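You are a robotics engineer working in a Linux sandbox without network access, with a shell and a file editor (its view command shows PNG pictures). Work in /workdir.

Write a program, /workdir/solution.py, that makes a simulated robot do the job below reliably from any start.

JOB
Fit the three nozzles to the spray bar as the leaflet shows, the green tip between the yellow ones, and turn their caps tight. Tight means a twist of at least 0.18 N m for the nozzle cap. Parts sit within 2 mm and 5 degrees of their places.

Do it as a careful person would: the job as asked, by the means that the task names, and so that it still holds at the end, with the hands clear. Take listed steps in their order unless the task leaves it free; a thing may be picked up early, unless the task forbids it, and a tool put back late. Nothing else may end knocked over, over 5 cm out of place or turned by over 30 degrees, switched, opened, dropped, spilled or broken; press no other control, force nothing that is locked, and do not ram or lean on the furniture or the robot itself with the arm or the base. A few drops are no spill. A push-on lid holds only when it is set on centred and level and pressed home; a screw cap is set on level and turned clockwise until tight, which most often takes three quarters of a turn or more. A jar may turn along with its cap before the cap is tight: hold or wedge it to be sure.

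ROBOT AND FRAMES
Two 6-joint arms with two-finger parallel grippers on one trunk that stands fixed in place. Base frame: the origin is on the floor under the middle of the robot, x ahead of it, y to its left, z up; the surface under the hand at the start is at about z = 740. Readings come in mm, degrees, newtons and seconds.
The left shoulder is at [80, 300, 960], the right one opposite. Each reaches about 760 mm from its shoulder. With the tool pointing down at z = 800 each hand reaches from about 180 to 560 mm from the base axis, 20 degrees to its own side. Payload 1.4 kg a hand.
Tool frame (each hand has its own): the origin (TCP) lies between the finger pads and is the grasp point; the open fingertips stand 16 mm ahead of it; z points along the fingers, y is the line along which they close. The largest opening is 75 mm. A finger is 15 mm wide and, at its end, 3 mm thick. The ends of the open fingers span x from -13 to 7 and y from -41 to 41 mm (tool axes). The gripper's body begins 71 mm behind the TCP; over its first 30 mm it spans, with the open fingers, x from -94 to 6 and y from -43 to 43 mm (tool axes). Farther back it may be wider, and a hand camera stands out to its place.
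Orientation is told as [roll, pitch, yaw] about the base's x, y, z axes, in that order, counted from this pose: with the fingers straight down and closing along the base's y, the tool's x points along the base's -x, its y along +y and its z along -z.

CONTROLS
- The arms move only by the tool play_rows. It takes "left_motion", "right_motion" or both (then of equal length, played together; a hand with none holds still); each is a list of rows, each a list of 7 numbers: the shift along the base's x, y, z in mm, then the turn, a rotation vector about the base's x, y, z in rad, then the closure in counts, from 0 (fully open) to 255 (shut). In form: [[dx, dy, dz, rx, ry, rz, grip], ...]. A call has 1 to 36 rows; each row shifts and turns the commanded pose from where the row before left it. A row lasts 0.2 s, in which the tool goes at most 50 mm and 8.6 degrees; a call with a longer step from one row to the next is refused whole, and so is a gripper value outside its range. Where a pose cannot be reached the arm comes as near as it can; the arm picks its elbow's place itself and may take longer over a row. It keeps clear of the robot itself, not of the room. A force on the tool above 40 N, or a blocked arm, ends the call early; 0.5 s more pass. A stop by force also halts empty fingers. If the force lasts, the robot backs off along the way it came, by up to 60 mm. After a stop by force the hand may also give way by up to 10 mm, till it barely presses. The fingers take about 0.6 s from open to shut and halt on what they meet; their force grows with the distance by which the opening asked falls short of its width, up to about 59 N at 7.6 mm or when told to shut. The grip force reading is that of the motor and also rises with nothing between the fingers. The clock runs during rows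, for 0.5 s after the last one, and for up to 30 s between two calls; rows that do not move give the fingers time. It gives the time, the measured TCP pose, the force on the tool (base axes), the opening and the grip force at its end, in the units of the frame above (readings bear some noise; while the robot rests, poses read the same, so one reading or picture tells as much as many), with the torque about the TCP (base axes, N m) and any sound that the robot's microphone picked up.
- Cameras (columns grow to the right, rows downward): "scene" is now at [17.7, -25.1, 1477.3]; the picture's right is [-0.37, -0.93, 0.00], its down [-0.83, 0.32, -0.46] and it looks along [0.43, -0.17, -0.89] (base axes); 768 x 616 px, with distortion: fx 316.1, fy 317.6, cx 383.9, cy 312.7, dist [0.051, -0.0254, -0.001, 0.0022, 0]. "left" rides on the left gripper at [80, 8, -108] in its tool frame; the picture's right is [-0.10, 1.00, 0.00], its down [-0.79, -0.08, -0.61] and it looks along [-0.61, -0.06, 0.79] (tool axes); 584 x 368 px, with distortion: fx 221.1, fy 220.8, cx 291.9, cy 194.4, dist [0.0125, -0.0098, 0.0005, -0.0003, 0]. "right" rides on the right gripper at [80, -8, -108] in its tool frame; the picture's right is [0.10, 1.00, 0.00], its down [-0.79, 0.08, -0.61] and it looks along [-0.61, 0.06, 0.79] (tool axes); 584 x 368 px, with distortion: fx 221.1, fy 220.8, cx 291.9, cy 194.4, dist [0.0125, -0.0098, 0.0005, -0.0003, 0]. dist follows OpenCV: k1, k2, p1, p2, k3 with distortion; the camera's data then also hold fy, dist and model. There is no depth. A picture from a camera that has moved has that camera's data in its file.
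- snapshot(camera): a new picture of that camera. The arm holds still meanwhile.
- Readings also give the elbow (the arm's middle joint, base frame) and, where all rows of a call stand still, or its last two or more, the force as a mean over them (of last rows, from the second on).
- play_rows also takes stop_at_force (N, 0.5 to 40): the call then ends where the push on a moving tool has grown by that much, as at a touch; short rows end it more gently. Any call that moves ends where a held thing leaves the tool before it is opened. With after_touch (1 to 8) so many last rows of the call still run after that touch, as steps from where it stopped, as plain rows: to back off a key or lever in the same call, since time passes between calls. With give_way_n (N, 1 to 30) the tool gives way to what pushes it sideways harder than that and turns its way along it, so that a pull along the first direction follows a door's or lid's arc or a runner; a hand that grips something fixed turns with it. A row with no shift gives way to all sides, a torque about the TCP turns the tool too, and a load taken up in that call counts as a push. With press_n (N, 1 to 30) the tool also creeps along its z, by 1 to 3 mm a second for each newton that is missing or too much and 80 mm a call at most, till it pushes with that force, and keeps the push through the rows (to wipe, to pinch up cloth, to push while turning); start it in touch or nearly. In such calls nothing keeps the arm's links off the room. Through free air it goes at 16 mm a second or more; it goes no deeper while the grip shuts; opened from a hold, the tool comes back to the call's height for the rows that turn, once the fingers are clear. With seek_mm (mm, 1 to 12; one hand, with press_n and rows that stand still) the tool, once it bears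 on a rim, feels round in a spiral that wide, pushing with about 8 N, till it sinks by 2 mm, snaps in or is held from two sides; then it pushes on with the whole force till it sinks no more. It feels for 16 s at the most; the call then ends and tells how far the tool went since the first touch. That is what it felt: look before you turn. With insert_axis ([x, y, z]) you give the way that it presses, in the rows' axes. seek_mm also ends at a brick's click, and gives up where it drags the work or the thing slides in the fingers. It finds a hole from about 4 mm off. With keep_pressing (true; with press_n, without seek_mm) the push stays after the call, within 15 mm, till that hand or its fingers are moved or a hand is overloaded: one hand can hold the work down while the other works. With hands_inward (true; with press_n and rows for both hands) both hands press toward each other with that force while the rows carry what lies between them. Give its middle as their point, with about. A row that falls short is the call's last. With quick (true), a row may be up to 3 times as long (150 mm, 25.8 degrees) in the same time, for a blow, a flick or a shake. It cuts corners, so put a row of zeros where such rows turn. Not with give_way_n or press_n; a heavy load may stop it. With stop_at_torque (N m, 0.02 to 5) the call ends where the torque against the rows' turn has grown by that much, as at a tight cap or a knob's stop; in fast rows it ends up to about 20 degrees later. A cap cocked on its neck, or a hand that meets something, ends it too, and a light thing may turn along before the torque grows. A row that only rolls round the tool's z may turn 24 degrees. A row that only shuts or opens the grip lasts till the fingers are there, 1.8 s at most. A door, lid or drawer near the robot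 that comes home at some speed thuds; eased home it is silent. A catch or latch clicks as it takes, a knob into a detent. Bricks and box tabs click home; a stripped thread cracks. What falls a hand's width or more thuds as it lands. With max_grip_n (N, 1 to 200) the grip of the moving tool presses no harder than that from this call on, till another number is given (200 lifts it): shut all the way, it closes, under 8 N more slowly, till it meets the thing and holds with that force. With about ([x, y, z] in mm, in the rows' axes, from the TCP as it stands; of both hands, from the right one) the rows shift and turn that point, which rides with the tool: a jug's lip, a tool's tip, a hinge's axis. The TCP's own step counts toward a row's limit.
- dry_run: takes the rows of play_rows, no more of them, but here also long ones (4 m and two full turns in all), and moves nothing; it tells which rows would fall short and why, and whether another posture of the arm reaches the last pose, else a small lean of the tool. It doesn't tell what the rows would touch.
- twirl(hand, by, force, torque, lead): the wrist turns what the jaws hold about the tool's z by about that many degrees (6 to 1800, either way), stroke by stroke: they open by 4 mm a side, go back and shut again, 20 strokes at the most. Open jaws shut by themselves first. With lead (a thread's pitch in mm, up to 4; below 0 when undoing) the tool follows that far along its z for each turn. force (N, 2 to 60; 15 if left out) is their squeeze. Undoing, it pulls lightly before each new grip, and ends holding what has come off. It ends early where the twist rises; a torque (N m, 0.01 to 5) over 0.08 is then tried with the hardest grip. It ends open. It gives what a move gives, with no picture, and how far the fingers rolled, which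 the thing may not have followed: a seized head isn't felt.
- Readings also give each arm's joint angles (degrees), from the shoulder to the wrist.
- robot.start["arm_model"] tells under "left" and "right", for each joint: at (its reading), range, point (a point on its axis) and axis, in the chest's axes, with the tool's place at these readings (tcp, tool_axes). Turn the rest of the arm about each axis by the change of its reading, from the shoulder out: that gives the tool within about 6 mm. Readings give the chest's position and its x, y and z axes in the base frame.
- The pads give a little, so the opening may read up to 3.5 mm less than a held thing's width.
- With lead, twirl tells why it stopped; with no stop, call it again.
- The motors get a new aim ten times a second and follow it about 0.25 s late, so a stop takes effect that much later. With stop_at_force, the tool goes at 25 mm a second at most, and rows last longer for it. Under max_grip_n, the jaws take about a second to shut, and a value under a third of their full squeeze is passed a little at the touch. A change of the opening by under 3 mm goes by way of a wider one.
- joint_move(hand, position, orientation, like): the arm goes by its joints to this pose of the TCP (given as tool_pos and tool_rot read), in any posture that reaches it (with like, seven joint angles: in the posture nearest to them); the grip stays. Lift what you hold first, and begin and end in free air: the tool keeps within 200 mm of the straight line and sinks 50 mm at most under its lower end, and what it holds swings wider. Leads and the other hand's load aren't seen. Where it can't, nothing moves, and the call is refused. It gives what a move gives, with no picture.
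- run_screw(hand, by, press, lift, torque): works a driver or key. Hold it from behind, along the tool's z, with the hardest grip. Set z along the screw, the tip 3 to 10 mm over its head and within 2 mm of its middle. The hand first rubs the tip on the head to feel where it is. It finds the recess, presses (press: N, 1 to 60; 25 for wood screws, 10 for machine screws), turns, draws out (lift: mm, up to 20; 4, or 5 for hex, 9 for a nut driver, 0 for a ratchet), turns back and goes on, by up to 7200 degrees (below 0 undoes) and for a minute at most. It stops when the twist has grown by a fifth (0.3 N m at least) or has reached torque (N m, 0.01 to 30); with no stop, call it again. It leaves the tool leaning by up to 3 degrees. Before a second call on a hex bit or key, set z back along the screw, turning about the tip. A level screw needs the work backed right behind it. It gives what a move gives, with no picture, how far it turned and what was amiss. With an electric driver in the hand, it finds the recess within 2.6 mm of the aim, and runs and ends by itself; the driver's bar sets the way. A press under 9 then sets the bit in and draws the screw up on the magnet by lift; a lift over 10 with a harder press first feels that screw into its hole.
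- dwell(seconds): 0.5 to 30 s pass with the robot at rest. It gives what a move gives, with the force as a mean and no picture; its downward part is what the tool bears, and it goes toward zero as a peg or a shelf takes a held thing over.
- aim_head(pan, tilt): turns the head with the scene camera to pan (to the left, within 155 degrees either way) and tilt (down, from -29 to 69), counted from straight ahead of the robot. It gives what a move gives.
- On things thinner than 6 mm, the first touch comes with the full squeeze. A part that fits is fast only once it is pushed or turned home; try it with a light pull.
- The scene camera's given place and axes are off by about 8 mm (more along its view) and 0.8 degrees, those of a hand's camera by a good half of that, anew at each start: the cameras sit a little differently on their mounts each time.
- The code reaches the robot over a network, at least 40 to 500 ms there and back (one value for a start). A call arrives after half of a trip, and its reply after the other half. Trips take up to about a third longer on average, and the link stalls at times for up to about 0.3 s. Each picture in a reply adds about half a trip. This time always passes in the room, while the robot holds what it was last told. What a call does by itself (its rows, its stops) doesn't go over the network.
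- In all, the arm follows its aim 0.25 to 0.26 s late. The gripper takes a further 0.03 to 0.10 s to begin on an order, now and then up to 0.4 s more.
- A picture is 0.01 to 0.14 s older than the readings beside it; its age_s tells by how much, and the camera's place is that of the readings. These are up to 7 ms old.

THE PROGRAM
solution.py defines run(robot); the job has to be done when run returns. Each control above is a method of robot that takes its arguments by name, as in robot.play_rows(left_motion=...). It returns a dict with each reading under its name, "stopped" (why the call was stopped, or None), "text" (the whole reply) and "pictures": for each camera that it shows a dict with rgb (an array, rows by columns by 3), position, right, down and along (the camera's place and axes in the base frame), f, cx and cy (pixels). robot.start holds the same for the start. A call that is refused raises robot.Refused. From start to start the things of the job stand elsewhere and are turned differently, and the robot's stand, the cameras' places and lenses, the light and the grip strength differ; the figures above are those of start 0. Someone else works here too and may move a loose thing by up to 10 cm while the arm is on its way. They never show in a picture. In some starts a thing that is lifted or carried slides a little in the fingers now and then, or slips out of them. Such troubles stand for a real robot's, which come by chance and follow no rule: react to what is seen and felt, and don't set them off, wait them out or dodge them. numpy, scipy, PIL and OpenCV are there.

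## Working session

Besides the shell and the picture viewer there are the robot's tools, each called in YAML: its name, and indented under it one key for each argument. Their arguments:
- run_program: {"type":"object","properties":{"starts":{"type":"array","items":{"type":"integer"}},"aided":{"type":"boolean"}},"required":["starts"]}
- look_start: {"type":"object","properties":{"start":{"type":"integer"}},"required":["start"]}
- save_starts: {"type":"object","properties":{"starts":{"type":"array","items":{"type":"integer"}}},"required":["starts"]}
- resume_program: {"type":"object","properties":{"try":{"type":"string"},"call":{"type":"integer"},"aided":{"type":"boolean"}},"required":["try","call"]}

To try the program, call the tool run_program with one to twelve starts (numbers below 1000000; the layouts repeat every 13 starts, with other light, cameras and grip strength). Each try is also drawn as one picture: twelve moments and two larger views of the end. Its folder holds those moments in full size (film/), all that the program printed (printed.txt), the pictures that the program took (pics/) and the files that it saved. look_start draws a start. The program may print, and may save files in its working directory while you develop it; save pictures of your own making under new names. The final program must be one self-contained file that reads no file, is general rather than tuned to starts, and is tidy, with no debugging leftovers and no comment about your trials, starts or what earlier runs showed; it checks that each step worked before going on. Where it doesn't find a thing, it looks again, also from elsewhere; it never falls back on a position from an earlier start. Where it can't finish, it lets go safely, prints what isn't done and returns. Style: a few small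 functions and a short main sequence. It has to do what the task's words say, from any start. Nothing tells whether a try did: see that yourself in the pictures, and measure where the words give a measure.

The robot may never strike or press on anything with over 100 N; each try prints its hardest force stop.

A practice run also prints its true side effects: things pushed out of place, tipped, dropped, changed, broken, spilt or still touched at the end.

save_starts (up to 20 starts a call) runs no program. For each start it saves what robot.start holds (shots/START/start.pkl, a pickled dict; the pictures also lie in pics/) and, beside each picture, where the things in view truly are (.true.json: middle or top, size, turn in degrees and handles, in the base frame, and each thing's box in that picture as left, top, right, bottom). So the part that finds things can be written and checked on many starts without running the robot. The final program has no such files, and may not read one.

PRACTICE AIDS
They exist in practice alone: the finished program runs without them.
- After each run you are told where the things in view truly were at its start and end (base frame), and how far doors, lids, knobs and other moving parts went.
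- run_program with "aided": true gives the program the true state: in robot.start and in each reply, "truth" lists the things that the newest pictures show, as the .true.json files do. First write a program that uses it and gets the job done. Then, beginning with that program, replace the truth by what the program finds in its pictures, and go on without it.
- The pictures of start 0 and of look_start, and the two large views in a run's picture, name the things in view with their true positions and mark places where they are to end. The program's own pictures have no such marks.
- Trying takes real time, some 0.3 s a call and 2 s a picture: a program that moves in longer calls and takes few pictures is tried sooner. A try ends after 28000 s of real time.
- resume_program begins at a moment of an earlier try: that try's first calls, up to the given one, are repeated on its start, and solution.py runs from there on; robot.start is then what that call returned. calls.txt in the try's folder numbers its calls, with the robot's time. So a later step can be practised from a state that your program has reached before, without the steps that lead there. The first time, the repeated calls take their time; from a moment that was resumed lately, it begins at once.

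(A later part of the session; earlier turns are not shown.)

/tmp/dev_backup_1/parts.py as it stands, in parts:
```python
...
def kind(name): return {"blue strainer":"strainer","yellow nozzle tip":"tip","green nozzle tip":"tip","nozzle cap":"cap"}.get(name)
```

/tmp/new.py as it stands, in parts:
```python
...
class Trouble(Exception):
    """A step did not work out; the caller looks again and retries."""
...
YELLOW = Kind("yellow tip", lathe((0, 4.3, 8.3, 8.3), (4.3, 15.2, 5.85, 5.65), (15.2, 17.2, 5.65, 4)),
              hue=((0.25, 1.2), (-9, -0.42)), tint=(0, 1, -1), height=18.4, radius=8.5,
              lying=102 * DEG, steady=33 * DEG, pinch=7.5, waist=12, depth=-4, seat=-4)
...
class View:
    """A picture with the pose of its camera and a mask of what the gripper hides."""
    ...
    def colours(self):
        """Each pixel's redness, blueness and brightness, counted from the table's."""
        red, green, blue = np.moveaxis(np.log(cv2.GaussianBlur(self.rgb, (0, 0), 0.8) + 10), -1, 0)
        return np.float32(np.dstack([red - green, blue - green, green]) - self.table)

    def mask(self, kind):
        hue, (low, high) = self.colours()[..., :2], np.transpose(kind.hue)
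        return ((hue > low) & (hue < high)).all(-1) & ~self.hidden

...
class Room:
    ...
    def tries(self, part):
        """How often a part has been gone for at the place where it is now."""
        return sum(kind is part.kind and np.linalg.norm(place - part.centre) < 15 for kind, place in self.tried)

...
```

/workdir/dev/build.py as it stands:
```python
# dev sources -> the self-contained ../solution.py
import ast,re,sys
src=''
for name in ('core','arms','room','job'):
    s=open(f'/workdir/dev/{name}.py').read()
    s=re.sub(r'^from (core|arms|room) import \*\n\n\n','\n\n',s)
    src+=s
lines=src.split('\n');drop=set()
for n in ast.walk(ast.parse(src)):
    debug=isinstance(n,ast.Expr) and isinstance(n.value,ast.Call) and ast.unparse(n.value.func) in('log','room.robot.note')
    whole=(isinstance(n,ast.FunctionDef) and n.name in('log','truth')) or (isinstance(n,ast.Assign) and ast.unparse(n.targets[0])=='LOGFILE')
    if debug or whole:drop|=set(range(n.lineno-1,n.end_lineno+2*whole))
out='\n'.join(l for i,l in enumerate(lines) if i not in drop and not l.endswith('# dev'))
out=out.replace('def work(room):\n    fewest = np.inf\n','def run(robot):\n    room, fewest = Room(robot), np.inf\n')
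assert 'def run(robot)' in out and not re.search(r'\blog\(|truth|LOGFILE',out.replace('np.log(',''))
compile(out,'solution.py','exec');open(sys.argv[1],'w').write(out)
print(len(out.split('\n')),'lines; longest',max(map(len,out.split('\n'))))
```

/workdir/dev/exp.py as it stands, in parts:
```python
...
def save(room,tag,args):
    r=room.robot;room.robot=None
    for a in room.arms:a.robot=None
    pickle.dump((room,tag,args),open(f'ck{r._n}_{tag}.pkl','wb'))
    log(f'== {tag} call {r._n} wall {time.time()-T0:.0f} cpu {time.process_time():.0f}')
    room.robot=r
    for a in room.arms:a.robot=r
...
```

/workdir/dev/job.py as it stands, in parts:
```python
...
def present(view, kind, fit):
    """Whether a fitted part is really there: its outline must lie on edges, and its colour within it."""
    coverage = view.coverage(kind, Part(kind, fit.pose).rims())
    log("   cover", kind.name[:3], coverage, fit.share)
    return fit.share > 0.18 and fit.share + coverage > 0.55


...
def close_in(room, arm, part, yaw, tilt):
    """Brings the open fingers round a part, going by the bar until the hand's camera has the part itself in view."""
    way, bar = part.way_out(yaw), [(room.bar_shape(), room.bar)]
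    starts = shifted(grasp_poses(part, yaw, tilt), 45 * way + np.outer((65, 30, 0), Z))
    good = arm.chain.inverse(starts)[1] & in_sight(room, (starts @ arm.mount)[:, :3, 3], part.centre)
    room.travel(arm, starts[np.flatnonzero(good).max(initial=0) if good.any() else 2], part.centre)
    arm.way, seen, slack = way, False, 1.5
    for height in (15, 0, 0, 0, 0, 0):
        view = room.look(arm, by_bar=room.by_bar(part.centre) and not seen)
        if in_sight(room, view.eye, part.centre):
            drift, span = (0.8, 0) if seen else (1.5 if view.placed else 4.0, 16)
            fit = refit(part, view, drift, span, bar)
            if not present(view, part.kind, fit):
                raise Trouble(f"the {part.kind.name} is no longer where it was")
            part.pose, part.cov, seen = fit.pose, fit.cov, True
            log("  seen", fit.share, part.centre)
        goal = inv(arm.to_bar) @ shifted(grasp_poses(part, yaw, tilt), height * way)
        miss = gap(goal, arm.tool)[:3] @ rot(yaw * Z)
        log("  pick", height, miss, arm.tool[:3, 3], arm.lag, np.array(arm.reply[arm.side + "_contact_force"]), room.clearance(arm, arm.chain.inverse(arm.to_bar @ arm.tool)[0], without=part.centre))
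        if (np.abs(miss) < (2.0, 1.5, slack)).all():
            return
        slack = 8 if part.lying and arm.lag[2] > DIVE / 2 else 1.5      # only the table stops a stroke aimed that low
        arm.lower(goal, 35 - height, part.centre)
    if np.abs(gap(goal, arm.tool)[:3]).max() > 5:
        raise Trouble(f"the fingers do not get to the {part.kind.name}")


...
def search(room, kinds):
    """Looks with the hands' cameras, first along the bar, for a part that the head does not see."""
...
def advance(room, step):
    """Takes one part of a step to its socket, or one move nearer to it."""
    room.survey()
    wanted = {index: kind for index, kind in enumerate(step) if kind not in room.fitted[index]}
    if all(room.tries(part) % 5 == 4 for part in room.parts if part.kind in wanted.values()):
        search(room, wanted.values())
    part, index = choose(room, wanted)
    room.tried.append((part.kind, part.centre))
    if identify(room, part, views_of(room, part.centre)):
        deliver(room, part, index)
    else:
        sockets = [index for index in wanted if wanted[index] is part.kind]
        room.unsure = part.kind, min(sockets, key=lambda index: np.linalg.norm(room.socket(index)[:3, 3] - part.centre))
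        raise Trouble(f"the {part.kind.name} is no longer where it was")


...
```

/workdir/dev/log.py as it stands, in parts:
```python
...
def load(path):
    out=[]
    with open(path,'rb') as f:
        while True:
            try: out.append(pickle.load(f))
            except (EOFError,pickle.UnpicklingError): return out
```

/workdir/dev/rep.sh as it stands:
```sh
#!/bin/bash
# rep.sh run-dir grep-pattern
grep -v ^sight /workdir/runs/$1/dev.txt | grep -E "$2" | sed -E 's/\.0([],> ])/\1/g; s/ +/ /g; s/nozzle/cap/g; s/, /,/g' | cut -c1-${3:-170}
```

run_program:
  starts: [6001,6002,6003,6004,6005,6006,6007,6008,6009,6010,6011,6012]

```text
start 6001: the program ran to its end; ended at 1114 s after 639 calls; force stops 0; side effects: none; picture: runs/041_start6001/film.png
truly, at the start (base frame, mm): blue strainer middle [380.0, 6.0, 753.0], turned 0.0 degrees; yellow nozzle tip middle [463.0, 185.0, 757.0], turned -90.0 degrees; blue strainer middle [472.0, -112.0, 753.0], turned -83.0 degrees; green nozzle tip middle [474.0, 322.0, 749.0], turned -33.0 degrees; blue strainer middle [511.0, -74.0, 753.0], turned 28.0 degrees; yellow nozzle tip middle [343.0, -2.0, 749.0], turned -65.0 degrees; nozzle cap middle [497.0, -350.0, 748.0], turned -114.0 degrees; nozzle cap middle [481.0, -543.0, 748.0], turned 155.0 degrees; nozzle cap middle [550.0, -428.0, 748.0], turned -108.0 degrees; nozzle parts holder middle [495.0, 185.0, 749.0], turned -90.0 degrees
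truly, at the end (base frame, mm): yellow nozzle tip middle [540.0, -40.0, 829.0], turned -115.0 degrees; green nozzle tip middle [540.0, -150.0, 829.0], turned -79.0 degrees; yellow nozzle tip middle [540.0, -260.0, 829.0], turned -104.0 degrees; nozzle cap middle [540.0, -40.0, 821.0], turned -141.0 degrees; nozzle cap middle [540.0, -260.0, 821.0], turned 160.0 degrees; nozzle cap middle [540.0, -150.0, 821.0], turned -111.0 degrees
All three nozzles are fitted and tight.

start 6002: the program ran to its end; ended at 1349 s after 750 calls; force stops 0; side effects: none; picture: runs/041_start6002/film.png
truly, at the start (base frame, mm): blue strainer middle [471.0, 191.0, 753.0], turned -128.0 degrees; yellow nozzle tip middle [527.0, 338.0, 757.0], turned -118.0 degrees; blue strainer middle [492.0, 74.0, 753.0], turned -143.0 degrees; green nozzle tip middle [450.0, 455.0, 749.0], turned -125.0 degrees; blue strainer middle [433.0, 225.0, 753.0], turned -175.0 degrees; yellow nozzle tip middle [504.0, 293.0, 757.0], turned -118.0 degrees; nozzle cap middle [362.0, -269.0, 748.0], turned -112.0 degrees; nozzle cap middle [560.0, -416.0, 748.0], turned 70.0 degrees; nozzle cap middle [496.0, -239.0, 748.0], turned 177.0 degrees; nozzle parts holder middle [555.0, 323.0, 749.0], turned -118.0 degrees
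truly, at the end (base frame, mm): yellow nozzle tip middle [540.0, 110.0, 829.0], turned -148.0 degrees; green nozzle tip middle [540.0, 0.0, 829.0], turned -172.0 degrees; yellow nozzle tip middle [540.0, -110.0, 829.0], turned -150.0 degrees; nozzle cap middle [540.0, 0.0, 821.0], turned -113.0 degrees; nozzle cap middle [540.0, -110.0, 821.0], turned 87.0 degrees; nozzle cap middle [540.0, 110.0, 821.0], turned -161.0 degrees; nozzle parts holder middle [554.0, 323.0, 749.0], turned -118.0 degrees
Setback: the yellow tip does not go in
All three nozzles are fitted and tight.

start 6003: the program ran to its end; ended at 1281 s after 686 calls; force stops 0; side effects: none; picture: runs/041_start6003/film.png
truly, at the start (base frame, mm): blue strainer middle [437.0, 244.0, 753.0], turned 50.0 degrees; yellow nozzle tip middle [493.0, 358.0, 757.0], turned -92.0 degrees; blue strainer middle [468.0, 72.0, 753.0], turned 12.0 degrees; green nozzle tip middle [519.0, 463.0, 747.0], turned -36.0 degrees; blue strainer middle [501.0, 130.0, 753.0], turned 17.0 degrees; yellow nozzle tip middle [375.0, 170.0, 749.0], turned 60.0 degrees; nozzle cap middle [417.0, -171.0, 748.0], turned 51.0 degrees; nozzle cap middle [465.0, -353.0, 748.0], turned 67.0 degrees; nozzle cap middle [637.0, -306.0, 748.0], turned 26.0 degrees; nozzle parts holder middle [525.0, 357.0, 749.0], turned -92.0 degrees
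truly, at the end (base frame, mm): yellow nozzle tip middle [540.0, 110.0, 829.0], turned -127.0 degrees; green nozzle tip middle [540.0, -1.0, 829.0], turned -59.0 degrees; yellow nozzle tip middle [540.0, -110.0, 829.0], turned 27.0 degrees; nozzle cap middle [540.0, 110.0, 821.0], turned 57.0 degrees; nozzle cap middle [540.0, -110.0, 821.0], turned 73.0 degrees; nozzle cap middle [540.0, 0.0, 821.0], turned 33.0 degrees; nozzle parts holder middle [525.0, 357.0, 749.0], turned -92.0 degrees
All three nozzles are fitted and tight.

start 6004: the program ran to its end; ended at 1308 s after 708 calls; force stops 0; side effects: none; picture: runs/041_start6004/film.png
truly, at the start (base frame, mm): blue strainer middle [501.0, 44.0, 753.0], turned -38.0 degrees; yellow nozzle tip middle [534.0, 424.0, 757.0], turned -105.0 degrees; blue strainer middle [436.0, 89.0, 753.0], turned 71.0 degrees; green nozzle tip middle [544.0, 529.0, 747.0], turned -6.0 degrees; blue strainer middle [607.0, 161.0, 753.0], turned 46.0 degrees; yellow nozzle tip middle [505.0, 358.0, 757.0], turned -81.0 degrees; nozzle cap middle [481.0, -109.0, 748.0], turned -104.0 degrees; nozzle cap middle [497.0, -249.0, 748.0], turned -119.0 degrees; nozzle cap middle [629.0, -211.0, 748.0], turned 176.0 degrees; nozzle parts holder middle [565.0, 416.0, 749.0], turned -105.0 degrees
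truly, at the end (base frame, mm): yellow nozzle tip middle [540.0, 210.0, 829.0], turned -129.0 degrees; green nozzle tip middle [540.0, 100.0, 829.0], turned -155.0 degrees; yellow nozzle tip middle [540.0, -10.0, 829.0], turned -120.0 degrees; nozzle cap middle [540.0, 210.0, 821.0], turned -87.0 degrees; nozzle cap middle [540.0, -10.0, 821.0], turned -117.0 degrees; nozzle cap middle [540.0, 100.0, 821.0], turned -165.0 degrees; nozzle parts holder middle [565.0, 416.0, 749.0], turned -105.0 degrees
All three nozzles are fitted and tight.

start 6005: the program ran to its end; ended at 1145 s after 654 calls; force stops 0; side effects: none; picture: runs/041_start6005/film.png
truly, at the start (base frame, mm): blue strainer middle [486.0, -12.0, 753.0], turned -108.0 degrees; yellow nozzle tip middle [405.0, 252.0, 757.0], turned -62.0 degrees; blue strainer middle [628.0, 187.0, 753.0], turned 12.0 degrees; green nozzle tip middle [382.0, 296.0, 757.0], turned -62.0 degrees; blue strainer middle [433.0, -159.0, 753.0], turned 124.0 degrees; yellow nozzle tip middle [468.0, 37.0, 749.0], turned -102.0 degrees; nozzle cap middle [472.0, -384.0, 748.0], turned -106.0 degrees; nozzle cap middle [341.0, -353.0, 748.0], turned 68.0 degrees; nozzle cap middle [673.0, -377.0, 748.0], turned -79.0 degrees; nozzle parts holder middle [433.0, 267.0, 749.0], turned -62.0 degrees
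truly, at the end (base frame, mm): yellow nozzle tip middle [540.0, 10.0, 829.0], turned -78.0 degrees; green nozzle tip middle [540.0, -100.0, 829.0], turned -101.0 degrees; yellow nozzle tip middle [540.0, -210.0, 829.0], turned -133.0 degrees; nozzle cap middle [540.0, -210.0, 821.0], turned -110.0 degrees; nozzle cap middle [540.0, 10.0, 821.0], turned 83.0 degrees; nozzle cap middle [540.0, -100.0, 821.0], turned -73.0 degrees; nozzle parts holder middle [433.0, 267.0, 749.0], turned -62.0 degrees
All three nozzles are fitted and tight.

start 6006: the program ran to its end; ended at 1151 s after 651 calls; force stops 0; side effects: none; picture: runs/041_start6006/film.png
truly, at the start (base frame, mm): blue strainer middle [463.0, -225.0, 753.0], turned 108.0 degrees; yellow nozzle tip middle [541.0, 189.0, 757.0], turned -117.0 degrees; blue strainer middle [420.0, 83.0, 753.0], turned -30.0 degrees; green nozzle tip middle [564.0, 233.0, 757.0], turned -117.0 degrees; blue strainer middle [509.0, -155.0, 753.0], turned 126.0 degrees; yellow nozzle tip middle [492.0, 7.0, 749.0], turned 126.0 degrees; nozzle cap middle [429.0, -500.0, 748.0], turned 152.0 degrees; nozzle cap middle [443.0, -436.0, 748.0], turned -113.0 degrees; nozzle cap middle [619.0, -462.0, 748.0], turned -97.0 degrees; nozzle parts holder middle [570.0, 174.0, 749.0], turned -117.0 degrees
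truly, at the end (base frame, mm): yellow nozzle tip middle [540.0, -90.0, 829.0], turned -139.0 degrees; green nozzle tip middle [540.0, -200.0, 829.0], turned -155.0 degrees; yellow nozzle tip middle [540.0, -310.0, 829.0], turned 91.0 degrees; nozzle cap middle [540.0, -310.0, 821.0], turned 158.0 degrees; nozzle cap middle [540.0, -90.0, 821.0], turned -95.0 degrees; nozzle cap middle [540.0, -200.0, 821.0], turned -100.0 degrees
All three nozzles are fitted and tight.

start 6007: the program ran to its end; ended at 2879 s after 1611 calls; force stops 0; side effects: none; picture: runs/041_start6007/film.png
truly, at the start (base frame, mm): blue strainer middle [689.0, 301.0, 753.0], turned 129.0 degrees; yellow nozzle tip middle [461.0, 157.0, 747.0], turned -179.0 degrees; blue strainer middle [380.0, 144.0, 753.0], turned 99.0 degrees; green nozzle tip middle [458.0, 305.0, 757.0], turned -92.0 degrees; blue strainer middle [359.0, -10.0, 753.0], turned -107.0 degrees; yellow nozzle tip middle [492.0, 136.0, 749.0], turned -103.0 degrees; nozzle cap middle [371.0, -334.0, 748.0], turned -83.0 degrees; nozzle cap middle [511.0, -586.0, 748.0], turned 126.0 degrees; nozzle cap middle [458.0, -293.0, 748.0], turned 6.0 degrees; nozzle parts holder middle [488.0, 254.0, 749.0], turned -92.0 degrees
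truly, at the end (base frame, mm): yellow nozzle tip middle [540.0, 10.0, 829.0], turned 106.0 degrees; green nozzle tip middle [540.0, -100.0, 829.0], turned -145.0 degrees; yellow nozzle tip middle [540.0, -210.0, 829.0], turned -143.0 degrees; nozzle cap middle [540.0, -100.0, 821.0], turned -76.0 degrees; nozzle cap middle [540.0, -210.0, 821.0], turned 138.0 degrees; nozzle cap middle [540.0, 10.0, 821.0], turned 9.0 degrees; nozzle parts holder middle [488.0, 254.0, 749.0], turned -92.0 degrees
Setback: the yellow tip is no longer where it was
Setback: the yellow tip is no longer where it was
Setback: the yellow tip is no longer where it was
Setback: the yellow tip is no longer where it was
Setback: the yellow tip is no longer where it was
Setback: the yellow tip is no longer where it was
Setback: the yellow tip is no longer where it was
Setback: the yellow tip is no longer where it was
Setback: the yellow tip is no longer where it was
Setback: the yellow tip is no longer where it was
Setback: the yellow tip is no longer where it was
All three nozzles are fitted and tight.

start 6008: the program ran to its end; ended at 1246 s after 709 calls; force stops 0; side effects: none; picture: runs/041_start6008/film.png
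truly, at the start (base frame, mm): blue strainer middle [480.0, 185.0, 753.0], turned -137.0 degrees; yellow nozzle tip middle [581.0, 294.0, 757.0], turned -62.0 degrees; blue strainer middle [663.0, 396.0, 747.0], turned 124.0 degrees; green nozzle tip middle [396.0, 308.0, 749.0], turned 110.0 degrees; blue strainer middle [443.0, 138.0, 753.0], turned 169.0 degrees; yellow nozzle tip middle [604.0, 250.0, 757.0], turned -62.0 degrees; nozzle cap middle [384.0, -278.0, 748.0], turned -95.0 degrees; nozzle cap middle [442.0, -409.0, 748.0], turned -5.0 degrees; nozzle cap middle [470.0, -251.0, 748.0], turned -108.0 degrees
truly, at the end (base frame, mm): yellow nozzle tip middle [540.0, 60.0, 829.0], turned -85.0 degrees; green nozzle tip middle [540.0, -50.0, 829.0], turned 70.0 degrees; yellow nozzle tip middle [540.0, -160.0, 829.0], turned -108.0 degrees; nozzle cap middle [540.0, -50.0, 821.0], turned -99.0 degrees; nozzle cap middle [540.0, -160.0, 821.0], turned -10.0 degrees; nozzle cap middle [540.0, 60.0, 821.0], turned -96.0 degrees; nozzle parts holder middle [608.0, 309.0, 749.0], turned -62.0 degrees
All three nozzles are fitted and tight.

start 6009: the program ran to its end; ended at 1397 s after 641 calls; force stops 0; side effects: none; picture: runs/041_start6009/film.png
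truly, at the start (base frame, mm): blue strainer middle [491.0, -55.0, 753.0], turned 43.0 degrees; yellow nozzle tip middle [562.0, 206.0, 757.0], turned -93.0 degrees; blue strainer middle [686.0, 26.0, 753.0], turned -42.0 degrees; green nozzle tip middle [379.0, 170.0, 749.0], turned -147.0 degrees; blue strainer middle [474.0, -132.0, 753.0], turned -155.0 degrees; yellow nozzle tip middle [493.0, -15.0, 749.0], turned -91.0 degrees; nozzle cap middle [397.0, -440.0, 748.0], turned -97.0 degrees; nozzle cap middle [609.0, -596.0, 748.0], turned -124.0 degrees; nozzle cap middle [458.0, -362.0, 748.0], turned 81.0 degrees; nozzle parts holder middle [594.0, 204.0, 749.0], turned -93.0 degrees; spray bar leaflet middle [710.0, -286.0, 873.0], turned -82.0 degrees
truly, at the end (base frame, mm): yellow nozzle tip middle [540.0, -40.0, 829.0], turned -115.0 degrees; green nozzle tip middle [539.0, -150.0, 829.0], turned 176.0 degrees; yellow nozzle tip middle [540.0, -261.0, 829.0], turned -107.0 degrees; nozzle cap middle [540.0, -150.0, 821.0], turned -85.0 degrees; nozzle cap middle [540.0, -260.0, 821.0], turned -116.0 degrees; nozzle cap middle [540.0, -40.0, 821.0], turned 91.0 degrees
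Setback: the cap has not come tight
All three nozzles are fitted and tight.

start 6010: the program ran to its end; ended at 1208 s after 629 calls; force stops 0; side effects: none; picture: runs/041_start6010/film.png
truly, at the start (base frame, mm): blue strainer middle [627.0, 8.0, 753.0], turned 45.0 degrees; yellow nozzle tip middle [353.0, 98.0, 757.0], turned -155.0 degrees; blue strainer middle [512.0, 285.0, 753.0], turned -42.0 degrees; green nozzle tip middle [414.0, 331.0, 749.0], turned -85.0 degrees; blue strainer middle [580.0, -37.0, 753.0], turned -22.0 degrees; yellow nozzle tip middle [360.0, 45.0, 757.0], turned -10.0 degrees; nozzle cap middle [429.0, -427.0, 748.0], turned 22.0 degrees; nozzle cap middle [369.0, -491.0, 748.0], turned 12.0 degrees; nozzle cap middle [532.0, -402.0, 748.0], turned -95.0 degrees; nozzle parts holder middle [372.0, 124.0, 749.0], turned -74.0 degrees
truly, at the end (base frame, mm): yellow nozzle tip middle [539.0, 10.0, 829.0], turned 178.0 degrees; green nozzle tip middle [540.0, -100.0, 829.0], turned -124.0 degrees; yellow nozzle tip middle [540.0, -210.0, 829.0], turned -47.0 degrees; nozzle cap middle [540.0, -100.0, 821.0], turned 43.0 degrees; nozzle cap middle [540.0, -210.0, 821.0], turned 29.0 degrees; nozzle cap middle [540.0, 10.0, 821.0], turned -76.0 degrees
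All three nozzles are fitted and tight.

start 6011: the program ran to its end; ended at 1196 s after 646 calls; force stops 0; side effects: none; picture: runs/041_start6011/film.png
truly, at the start (base frame, mm): blue strainer middle [507.0, 160.0, 759.0], turned -177.0 degrees; yellow nozzle tip middle [362.0, 246.0, 757.0], turned -87.0 degrees; blue strainer middle [400.0, 111.0, 753.0], turned 164.0 degrees; green nozzle tip middle [363.0, 444.0, 749.0], turned 89.0 degrees; blue strainer middle [506.0, 47.0, 753.0], turned -171.0 degrees; yellow nozzle tip middle [349.0, 186.0, 759.0], turned 60.0 degrees; nozzle cap middle [377.0, -248.0, 748.0], turned -15.0 degrees; nozzle cap middle [385.0, -381.0, 748.0], turned 27.0 degrees; nozzle cap middle [452.0, -195.0, 748.0], turned 18.0 degrees; nozzle parts holder middle [394.0, 248.0, 749.0], turned -87.0 degrees
truly, at the end (base frame, mm): yellow nozzle tip middle [540.0, 110.0, 829.0], turned -104.0 degrees; green nozzle tip middle [540.0, 0.0, 829.0], turned 35.0 degrees; yellow nozzle tip middle [540.0, -110.0, 829.0], turned 20.0 degrees; nozzle cap middle [540.0, 0.0, 821.0], turned -19.0 degrees; nozzle cap middle [540.0, -110.0, 821.0], turned 36.0 degrees; nozzle cap middle [540.0, 110.0, 821.0], turned 26.0 degrees; nozzle parts holder middle [394.0, 248.0, 749.0], turned -87.0 degrees
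All three nozzles are fitted and tight.

start 6012: the program ran to its end; ended at 1227 s after 659 calls; force stops 0; side effects: none; picture: runs/041_start6012/film.png
truly, at the start (base frame, mm): blue strainer middle [502.0, -27.0, 753.0], turned -96.0 degrees; yellow nozzle tip middle [536.0, 252.0, 757.0], turned -99.0 degrees; blue strainer middle [453.0, -155.0, 753.0], turned -83.0 degrees; green nozzle tip middle [382.0, 313.0, 749.0], turned 74.0 degrees; blue strainer middle [454.0, 277.0, 753.0], turned 95.0 degrees; yellow nozzle tip middle [331.0, 74.0, 749.0], turned -35.0 degrees; nozzle cap middle [369.0, -235.0, 748.0], turned -18.0 degrees; nozzle cap middle [631.0, -482.0, 748.0], turned 8.0 degrees; nozzle cap middle [623.0, -256.0, 748.0], turned -31.0 degrees; nozzle parts holder middle [568.0, 247.0, 749.0], turned -99.0 degrees
truly, at the end (base frame, mm): yellow nozzle tip middle [540.0, 10.0, 829.0], turned -124.0 degrees; green nozzle tip middle [540.0, -100.0, 829.0], turned 36.0 degrees; yellow nozzle tip middle [540.0, -210.0, 829.0], turned -80.0 degrees; nozzle cap middle [540.0, 10.0, 821.0], turned -18.0 degrees; nozzle cap middle [540.0, -210.0, 821.0], turned 11.0 degrees; nozzle cap middle [540.0, -100.0, 821.0], turned -59.0 degrees
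All three nozzles are fitted and tight.
```

```bash
cd /workdir; python3 - <<'E'
import glob,os
fs=sorted(glob.glob('runs/041_start6007/pics/*.png'),key=lambda f:int(os.path.basename(f).split('_')[0]))
out=[];cur=[]
for f in fs:
    n,c=os.path.basename(f)[:-4].split('_')
    if c=='scene':out.append(cur);cur=['S'+n]
    else:cur.append(n+c[0])
out.append(cur)
for c in out[5:22]:print(' '.join(c))
E
```

```text
S176 179r 181r 185r 188r 191r 198l 199r 200l 203r 204l 215r 216l
S223 226l 228l 232l 235l 238l
S251 254l 256l 259l 263l 266l
S273 276l 278l 281l 285l 288l
S295 298l 300l 303l 306l 309l 316r 317l 318r 321l 322r 328l 329r 333l 334r 344l 345r
S352 355l 357l 362r 365r 369r 372r 375r 382l 383r 384l 387r 388l 394r 395l 398r 399l 407r 408l
S415 418l 420l 423l 426l 429l
S437 440l 442l 445l 448l 451l 455l
S462 465l 467l 472r 474r 479l 481l 487r 489r 492r 494r 497r 499r 504l 506l 512r 514r 517r 519r 522r 524r 529l 531l 537r 539r 544l 546l 551r 553r 556r 558r 564l 566l 571r 573r 578l 580l 583l 585l
S591 594l 596l
S600 603l 605l 610r 612r 617l 619l 624r 626r 632l 634l 637l 639l 642l 644l 649r 651r 654r 656r 659r 662r 667l 669l 674r 676r 681l 683l 686l 688l
S694 697r 699r
S703 706l 708l 713r 715r 720l 722l 727r 729r 732r 734r 738r 740r 745l 747l 752r 754r 759l 761l 766r 769r 774l 776l 781r 783r 788l 790l 793l 795l 800r 802r 808l 810l 815r 817r 822l 824l 827l 829l
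S835 838r 840r
S844 847r 849r 852r 854r 859l 861l 866r 868r 871r 873r 876r 878r 883l 886l 891r 893r 898l 900l 905r 907r 912l 914l 919r 921r 927l 929l 932l 934l 939r 941r 946l 948l 953r 955r 960l 962l 965l 967l
S973 976l 978l
S982 985l 987l 992r 994r 999l 1001l 1006r 1008r 1013l 1015l 1018l 1020l 1023l 1025l 1031r 1033r 1036r 1038r 1041r 1043r 1048l 1050l 1055r 1057r 1062l 1064l 1069r 1071r 1074r 1076r 1081l 1084l 1089r 1091r 1096l 1098l 1101l 1103l
```

```bash
cd /workdir; python3 - <<'E'
import glob,os
from PIL import Image, ImageDraw
d='runs/041_start6007/pics/'
sc=sorted(int(os.path.basename(f).split('_')[0]) for f in glob.glob(d+'*_scene.png'));print(sc)
names=['223_scene','352_scene','415_scene','418_left','420_left','429_left','437_scene','440_left','442_left','455_left','462_scene','465_left','467_left','594_left','697_right','1109_scene']
names[-1]=f'{[s for s in sc if s>1103][0]}_scene'
W,H=400,252
M=Image.new('RGB',(W*4,H*4))
for i,n in enumerate(names):
    im=Image.open(d+n+'.png').convert('RGB')
    im=im.crop((170,210,470,399)) if 'scene' in n else im.rotate(180)
    im=im.resize((W,H),Image.LANCZOS); ImageDraw.Draw(im).text((4,4),n,fill=(255,0,255))
    M.paste(im,((i%4)*W,(i//4)*H))
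M.save('/tmp/m.png')
E
```

```text
[0, 7, 64, 125, 176, 223, 251, 273, 295, 352, 415, 437, 462, 591, 600, 694, 703, 835, 844, 973, 982, 1109, 1118, 1259, 1280, 1307, 1352, 1393, 1434]
```

View /tmp/m.png

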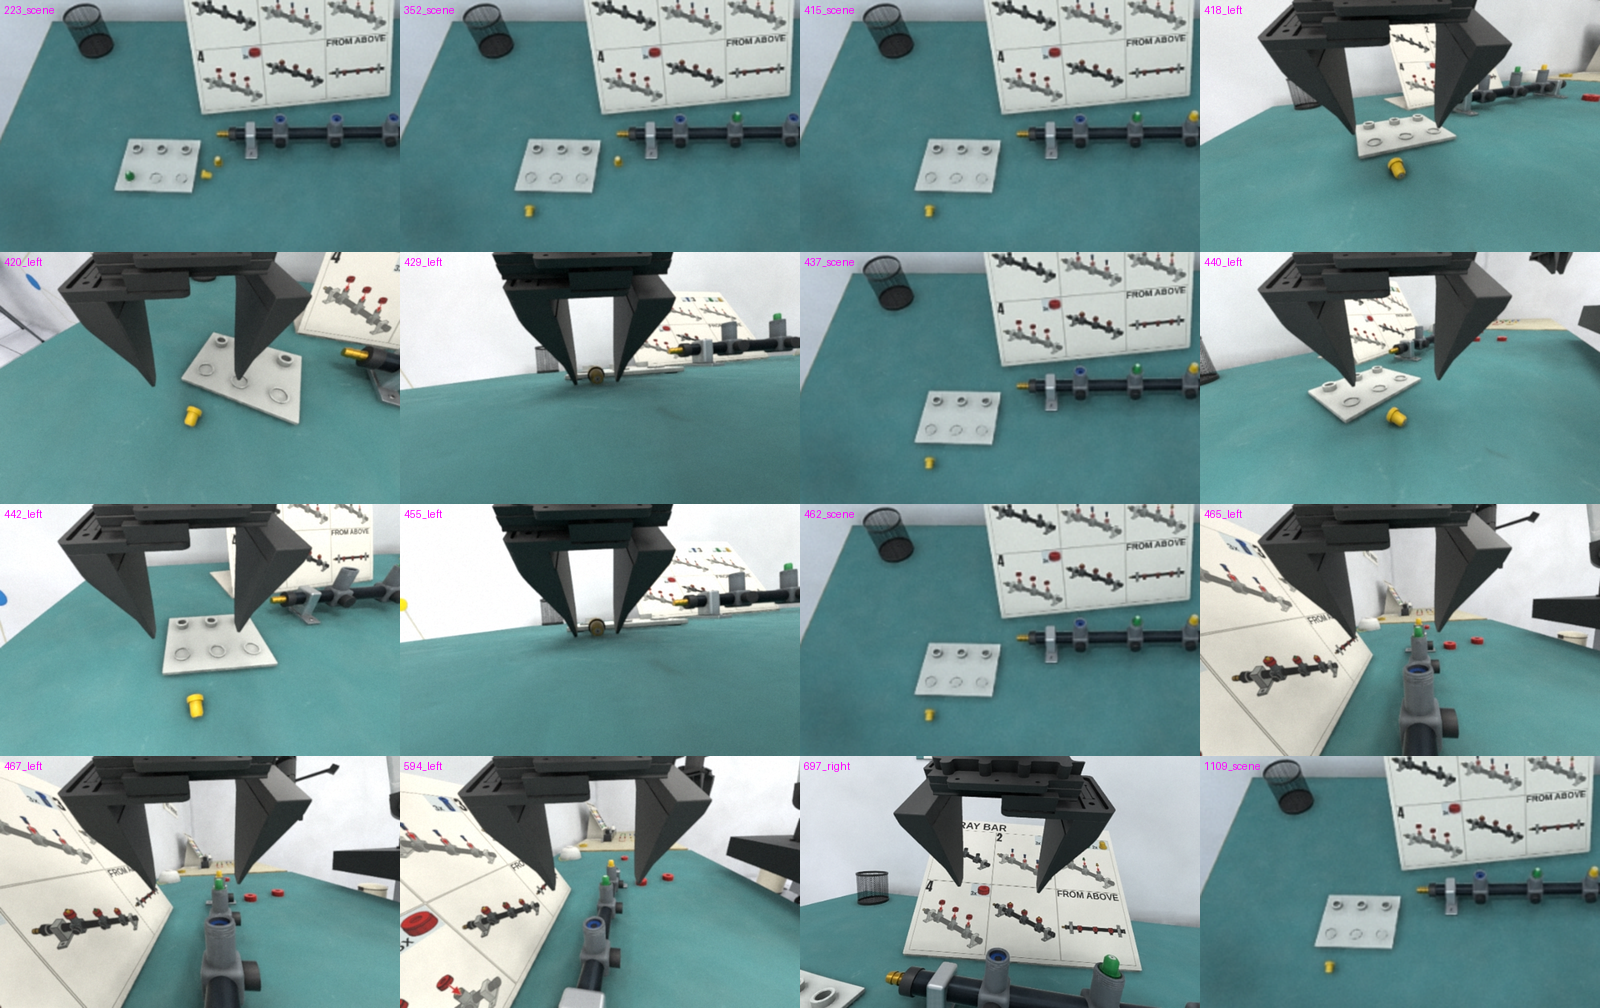

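```bash
cd /workdir/dev; cat > t_back.py <<'E'
import json,sys,numpy as np,cv2
from PIL import Image
from job import *
np.set_printoptions(precision=2,suppress=True,linewidth=200)
d='/workdir/runs/041_start6007/pics/'
def V(n):
    j=json.load(open(d+n+'.json'));j['rgb']=np.array(Image.open(d+n+'.png').convert('RGB'));return View(j)
import glob,os
first=sorted(glob.glob(d+'0*_left.png'))[1];t=V(os.path.basename(first)[:-4]);table=np.median(t.colours()[110:160,200:390],(0,1));print(first,table)
tiles=[]
for n in ('259_left','263_left','266_left','288_left','426_left','429_left','451_left','455_left'):
    v=V(n);v.table=table
    c=v.colours();m=(c[...,0]>0.25)&(c[...,1]<-0.2);m[:60]=0;m[200:]=0;m[:,:240]=0;m[:,350:]=0
    k,lab=cv2.connectedComponents(m.astype(np.uint8));b=np.bincount(lab.ravel())[1:].argmax()+1
    px=np.argwhere(lab==b);y,x=px.mean(0).astype(int)
    win=np.s_[y-6:y+7,x-6:x+7]
    print(n,'rgb',np.median(v.rgb[win],(0,1)),'hue',np.median(c[win],(0,1)),'mask share',v.mask(YELLOW)[win].mean().round(2),'blob',len(px))
    w=np.s_[y-28:y+28,x-28:x+28];g=v.rgb@np.float32(YELLOW.tint)
    tiles.append(np.vstack([v.rgb[w][::-1,::-1],np.dstack([np.clip(g[w]*2+80,0,255)]*3)[::-1,::-1],np.dstack([v.mask(YELLOW)[w]*255]*3)[::-1,::-1]]))
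Image.fromarray(np.hstack(tiles).astype(np.uint8)).resize((448*3,168*3),Image.NEAREST).save('/tmp/t.png')
E
python3 t_back.py
```

```text
/workdir/runs/041_start6007/pics/011_left.png [-0.41  0.    4.89]
259_left rgb [196. 164.  45.] hue [ 0.58 -1.13  0.26] mask share 1.0 blob 749
263_left rgb [110.  95.  47.] hue [ 0.54 -0.63 -0.25] mask share 0.81 blob 496
266_left rgb [56. 55. 39.] hue [ 0.48 -0.36 -0.73] mask share 0.34 blob 352
288_left rgb [57. 56. 37.] hue [ 0.44 -0.33 -0.71] mask share 0.26 blob 275
426_left rgb [120. 103.  48.] hue [ 0.54 -0.64 -0.17] mask share 0.85 blob 497
429_left rgb [61. 58. 41.] hue [ 0.48 -0.35 -0.68] mask share 0.31 blob 321
451_left rgb [65. 60. 44.] hue [ 0.48 -0.33 -0.64] mask share 0.28 blob 339
455_left rgb [66. 63. 44.] hue [ 0.45 -0.34 -0.6 ] mask share 0.24 blob 247
```

View /tmp/t.png

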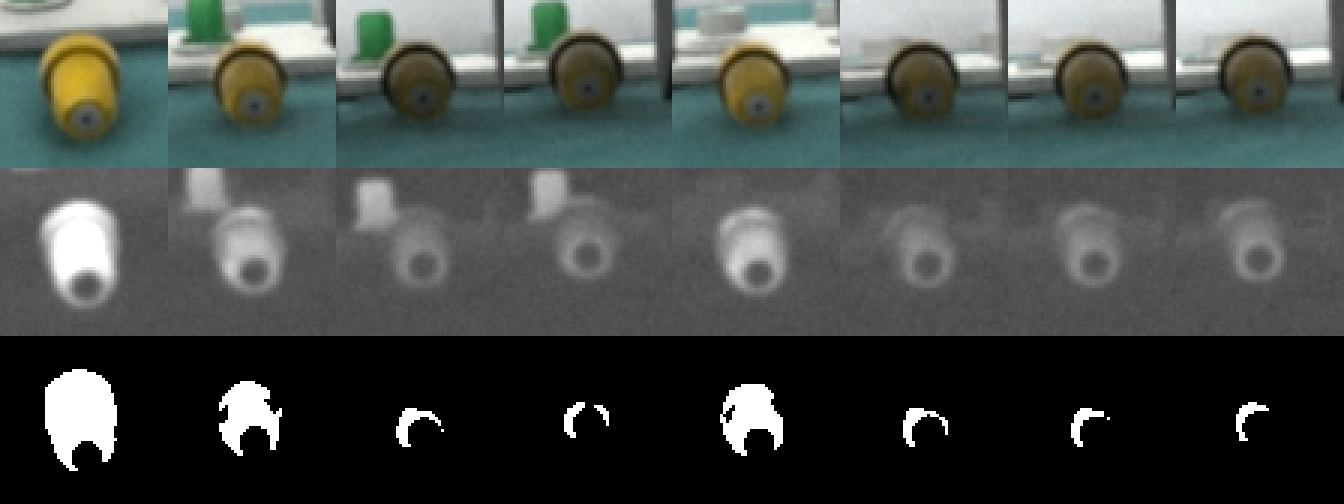

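```bash
cd /workdir; python3 - <<'E'
from PIL import Image, ImageDraw
d='runs/041_start6007/pics/'
names=['578_left','580_left','583_left','585_left','681_left','683_left','686_left','688_left']
W,H=400,252
M=Image.new('RGB',(W*4,H*2))
for i,n in enumerate(names):
    im=Image.open(d+n+'.png').convert('RGB').rotate(180).resize((W,H),Image.LANCZOS); ImageDraw.Draw(im).text((4,4),n,fill=(255,0,255))
    M.paste(im,((i%4)*W,(i//4)*H))
M.save('/tmp/m.png')
E
cat dev/capang.py | head -30; grep -n "def search" -A14 dev/job.py | tail -15 >/dev/null
```

```text
# over-angle of each cap: yaw when set on minus yaw at the end
import sys,re,glob
for d in sys.argv[1:]:
    on={};out=[]
    for l in open(d+'/dev.txt'):
        m=re.findall(r'<nozzle \[[\d.]+, (-?[\d.]+), (82\d)\.0\] t\d+ y(-?[\d.]+)>',l)
        for y,z,a in m:
            y=round(float(y)/10)
            if z=='827' and ('seated' in l or 'review' in l):on[y]=float(a)
            if l.startswith('  tight') and y in on and z=='821':out.append((on.pop(y)-float(a)+180)%360-180)
    print(d[-11:],out)
```

View /tmp/m.png

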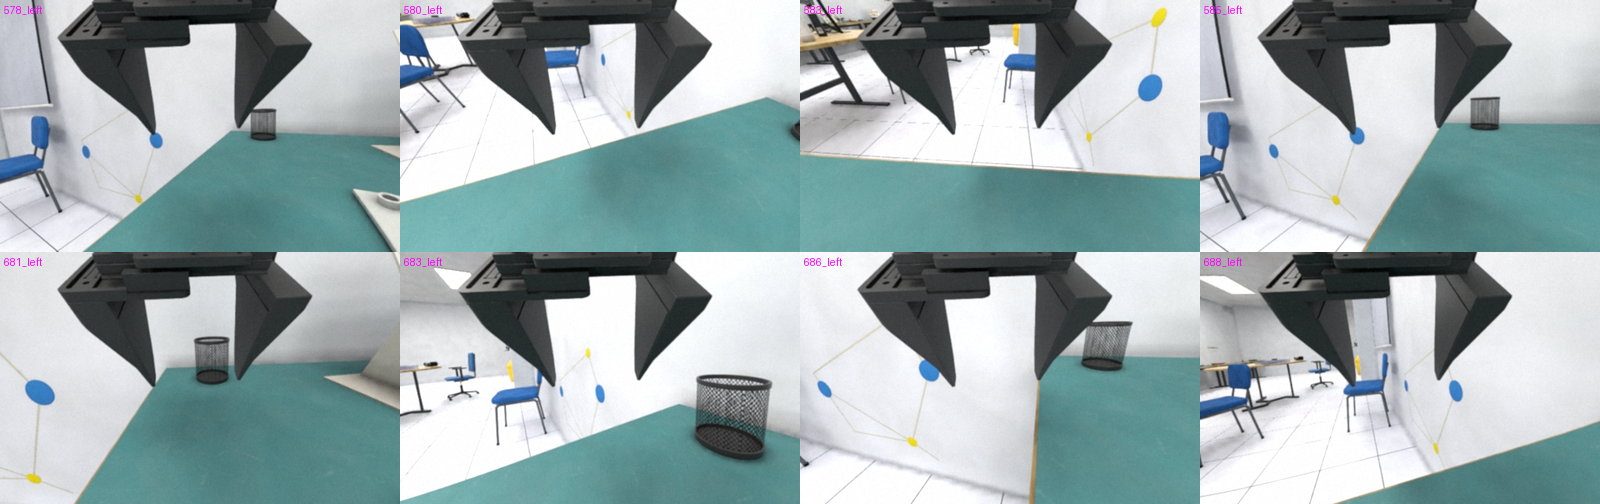

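```bash
cd /workdir/dev; for f in core arms room job; do cp $f.py ${f}_v7.txt; done; python3 - <<'E'
def sub(f,a,b):
    s=open(f).read();assert s.count(a)==1,(f,a,s.count(a));open(f,'w').write(s.replace(a,b))
sub('job.py',"    for height in (15, 0, 0, 0, 0, 0):\n","    for strokes, height in enumerate((15, 0, 0, 0, 0, 0)):\n")
sub('job.py','''            if not present(view, part.kind, fit):
                raise Trouble(f"the {part.kind.name} is no longer where it was")
            part.pose, part.cov, seen = fit.pose, fit.cov, True
''','''            if present(view, part.kind, fit):
                part.pose, part.cov, seen = fit.pose, fit.cov, True
            elif strokes < 2 or not seen:      # later the hand's shadow may hide it, and the grip has to tell
                raise Trouble(f"the {part.kind.name} is no longer where it was")
''')
sub('job.py','''    if all(room.tries(part) % 5 == 4 for part in room.parts if part.kind in wanted.values()):
        search(room, wanted.values())
''','''    in_view = [part for part in room.parts if part.kind in wanted.values()]
    if all(room.tries(part) % 5 == 4 for part in in_view):
        room.tried += [(part.kind, part.centre) for part in in_view]
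        search(room, wanted.values())
''')
E
python3 build.py /tmp/new.py; diff final_041.txt /tmp/new.py; cp wrapper.txt ../solution.py
```

```text
1636 lines; longest 120
1248c1248
<     for height in (15, 0, 0, 0, 0, 0):
---
>     for strokes, height in enumerate((15, 0, 0, 0, 0, 0)):
1253c1253,1255
<             if not present(view, part.kind, fit):
---
>             if present(view, part.kind, fit):
>                 part.pose, part.cov, seen = fit.pose, fit.cov, True
>             elif strokes < 2 or not seen:      # later the hand's shadow may hide it, and the grip has to tell
1255d1256
<             part.pose, part.cov, seen = fit.pose, fit.cov, True
1568c1569,1571
<     if all(room.tries(part) % 5 == 4 for part in room.parts if part.kind in wanted.values()):
---
>     in_view = [part for part in room.parts if part.kind in wanted.values()]
>     if all(room.tries(part) % 5 == 4 for part in in_view):
>         room.tried += [(part.kind, part.centre) for part in in_view]
```

run_program:
  starts: [6007,6009]
  aided: true

```text
start 6007: the program ran to its end; ended at 1320 s after 714 calls; force stops 0; side effects: none; picture: runs/042_start6007/film.png
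truly, at the start (base frame, mm): blue strainer middle [689.0, 301.0, 753.0], turned 129.0 degrees; yellow nozzle tip middle [461.0, 157.0, 747.0], turned -179.0 degrees; blue strainer middle [380.0, 144.0, 753.0], turned 99.0 degrees; green nozzle tip middle [458.0, 305.0, 757.0], turned -92.0 degrees; blue strainer middle [359.0, -10.0, 753.0], turned -107.0 degrees; yellow nozzle tip middle [492.0, 136.0, 749.0], turned -103.0 degrees; nozzle cap middle [371.0, -334.0, 748.0], turned -83.0 degrees; nozzle cap middle [511.0, -586.0, 748.0], turned 126.0 degrees; nozzle cap middle [458.0, -293.0, 748.0], turned 6.0 degrees; nozzle parts holder middle [488.0, 254.0, 749.0], turned -92.0 degrees
truly, at the end (base frame, mm): yellow nozzle tip middle [540.0, 10.0, 829.0], turned 52.0 degrees; green nozzle tip middle [540.0, -100.0, 829.0], turned -132.0 degrees; yellow nozzle tip middle [540.0, -211.0, 829.0], turned -145.0 degrees; nozzle cap middle [540.0, -100.0, 821.0], turned -79.0 degrees; nozzle cap middle [540.0, -210.0, 821.0], turned 139.0 degrees; nozzle cap middle [540.0, 10.0, 821.0], turned 18.0 degrees; nozzle parts holder middle [488.0, 254.0, 749.0], turned -92.0 degrees
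All three nozzles are fitted and tight.

start 6009: the program ran to its end; ended at 1526 s after 688 calls; force stops 0; side effects: none; picture: runs/042_start6009/film.png
truly, at the start (base frame, mm): blue strainer middle [491.0, -55.0, 753.0], turned 43.0 degrees; yellow nozzle tip middle [562.0, 206.0, 757.0], turned -93.0 degrees; blue strainer middle [686.0, 26.0, 753.0], turned -42.0 degrees; green nozzle tip middle [379.0, 170.0, 749.0], turned -147.0 degrees; blue strainer middle [474.0, -132.0, 753.0], turned -155.0 degrees; yellow nozzle tip middle [493.0, -15.0, 749.0], turned -91.0 degrees; nozzle cap middle [397.0, -440.0, 748.0], turned -97.0 degrees; nozzle cap middle [609.0, -596.0, 748.0], turned -124.0 degrees; nozzle cap middle [458.0, -362.0, 748.0], turned 81.0 degrees; nozzle parts holder middle [594.0, 204.0, 749.0], turned -93.0 degrees; spray bar leaflet middle [710.0, -286.0, 873.0], turned -82.0 degrees
truly, at the end (base frame, mm): yellow nozzle tip middle [540.0, -40.0, 829.0], turned -116.0 degrees; green nozzle tip middle [540.0, -150.0, 829.0], turned 178.0 degrees; yellow nozzle tip middle [540.0, -260.0, 829.0], turned -107.0 degrees; nozzle cap middle [540.0, -150.0, 821.0], turned -85.0 degrees; nozzle cap middle [540.0, -260.0, 821.0], turned -108.0 degrees; nozzle cap middle [540.0, -40.0, 821.0], turned 91.0 degrees
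Setback: the blue strainer is no longer where it was
All three nozzles are fitted and tight.
```

```bash
cd /workdir/dev; python3 build.py ../solution.py; cp ../solution.py final_043.txt
./rep.sh 042_start6007 "plan yellow|cover|width|TROUBLE" 110 | grep -A5 "plan yellow" | head -14
for r in 6007 6009; do python3 - ../runs/042_start$r/dev.txt <<'E'
import sys,re
on={};out=[];tq=[]
for l in open(sys.argv[1]):
    if 'snug' in l:last=l.split()[-1]
    if l.startswith('  tight'):tq.append(last)
    for y,z,a in re.findall(r'<(?:nozzle|cap)\w* \[[\d.]+, ?(-?[\d.]+), ?(82\d)(?:\.0)?\] t\d+ y(-?[\d.]+)>',l):
        y=round(float(y)/10)
        if z=='827' and ('seated' in l or 'review' in l):on[y]=float(a)
        if l.startswith('  tight') and y in on and z=='821':out.append((on.pop(y)-float(a)+180)%360-180)
print(sys.argv[1][-12:-8],'over-angles',out,'torques',tq)
E
done; ./rep.sh 042_start6009 "inspect|plan|TROUBLE|cover" 120 | grep -B4 -A3 TROUBLE
```

```text
1636 lines; longest 120
plan yellow tip [455.97 158.94 747.93] -> 0 18.62 left 4.19 30 False
 cover yel 0.66 0.82
 cover yel 0.65 0.59
 cover yel 0.62 0.62
 cover yel 0.6 0.75
 width 18.8 [0.67 2.56 9.96] <yellow [464,154,750] t89 y-167>
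plan yellow tip [380.74 391.83 747.31] -> 0 6.77 left -326.21 50 False
 cover yel 0.53 0.72
 cover yel 0.36 0.56
 cover yel 0.11 0.46
 width 11.2 [-0.25 1.21 12.07] <yellow [390,390,748] t101 y168>
plan yellow tip [470.81 405.88 750.18] -> 0 1.32 left 7.5 35 True
 cover yel 0.62 0.72
 cover yel 0.63 0.84
6007 over-angles [19.0, 25.0, 25.0] torques ['0.63', '0.7', '0.62']
6009 over-angles [28.0, 25.0, 22.0] torques ['0.72', '0.66', '0.78']
 cover blu 0.49 0.79
inspect blue strainer 0.92 [ 458.58 -136.32 753.07] [-0.01 -0.01 1. ] <blue s [474,-132,753] t0 y-155>
plan blue strainer [ 458.58 -136.32 753.07] -> 2 1.23 right 22.5 40 True
 cover blu 0 0.0
TROUBLE the blue strainer is no longer where it was
== recover call 150 wall 312 cpu 30
inspect blue strainer 0.83 [412.95 -99.28 746.24] [-0.8 0.59 0.12] <blue s [430,-99,747] t84 y-130>
plan blue strainer [412.95 -99.28 746.24] -> 2 5.81 left -36.42 50 False
```

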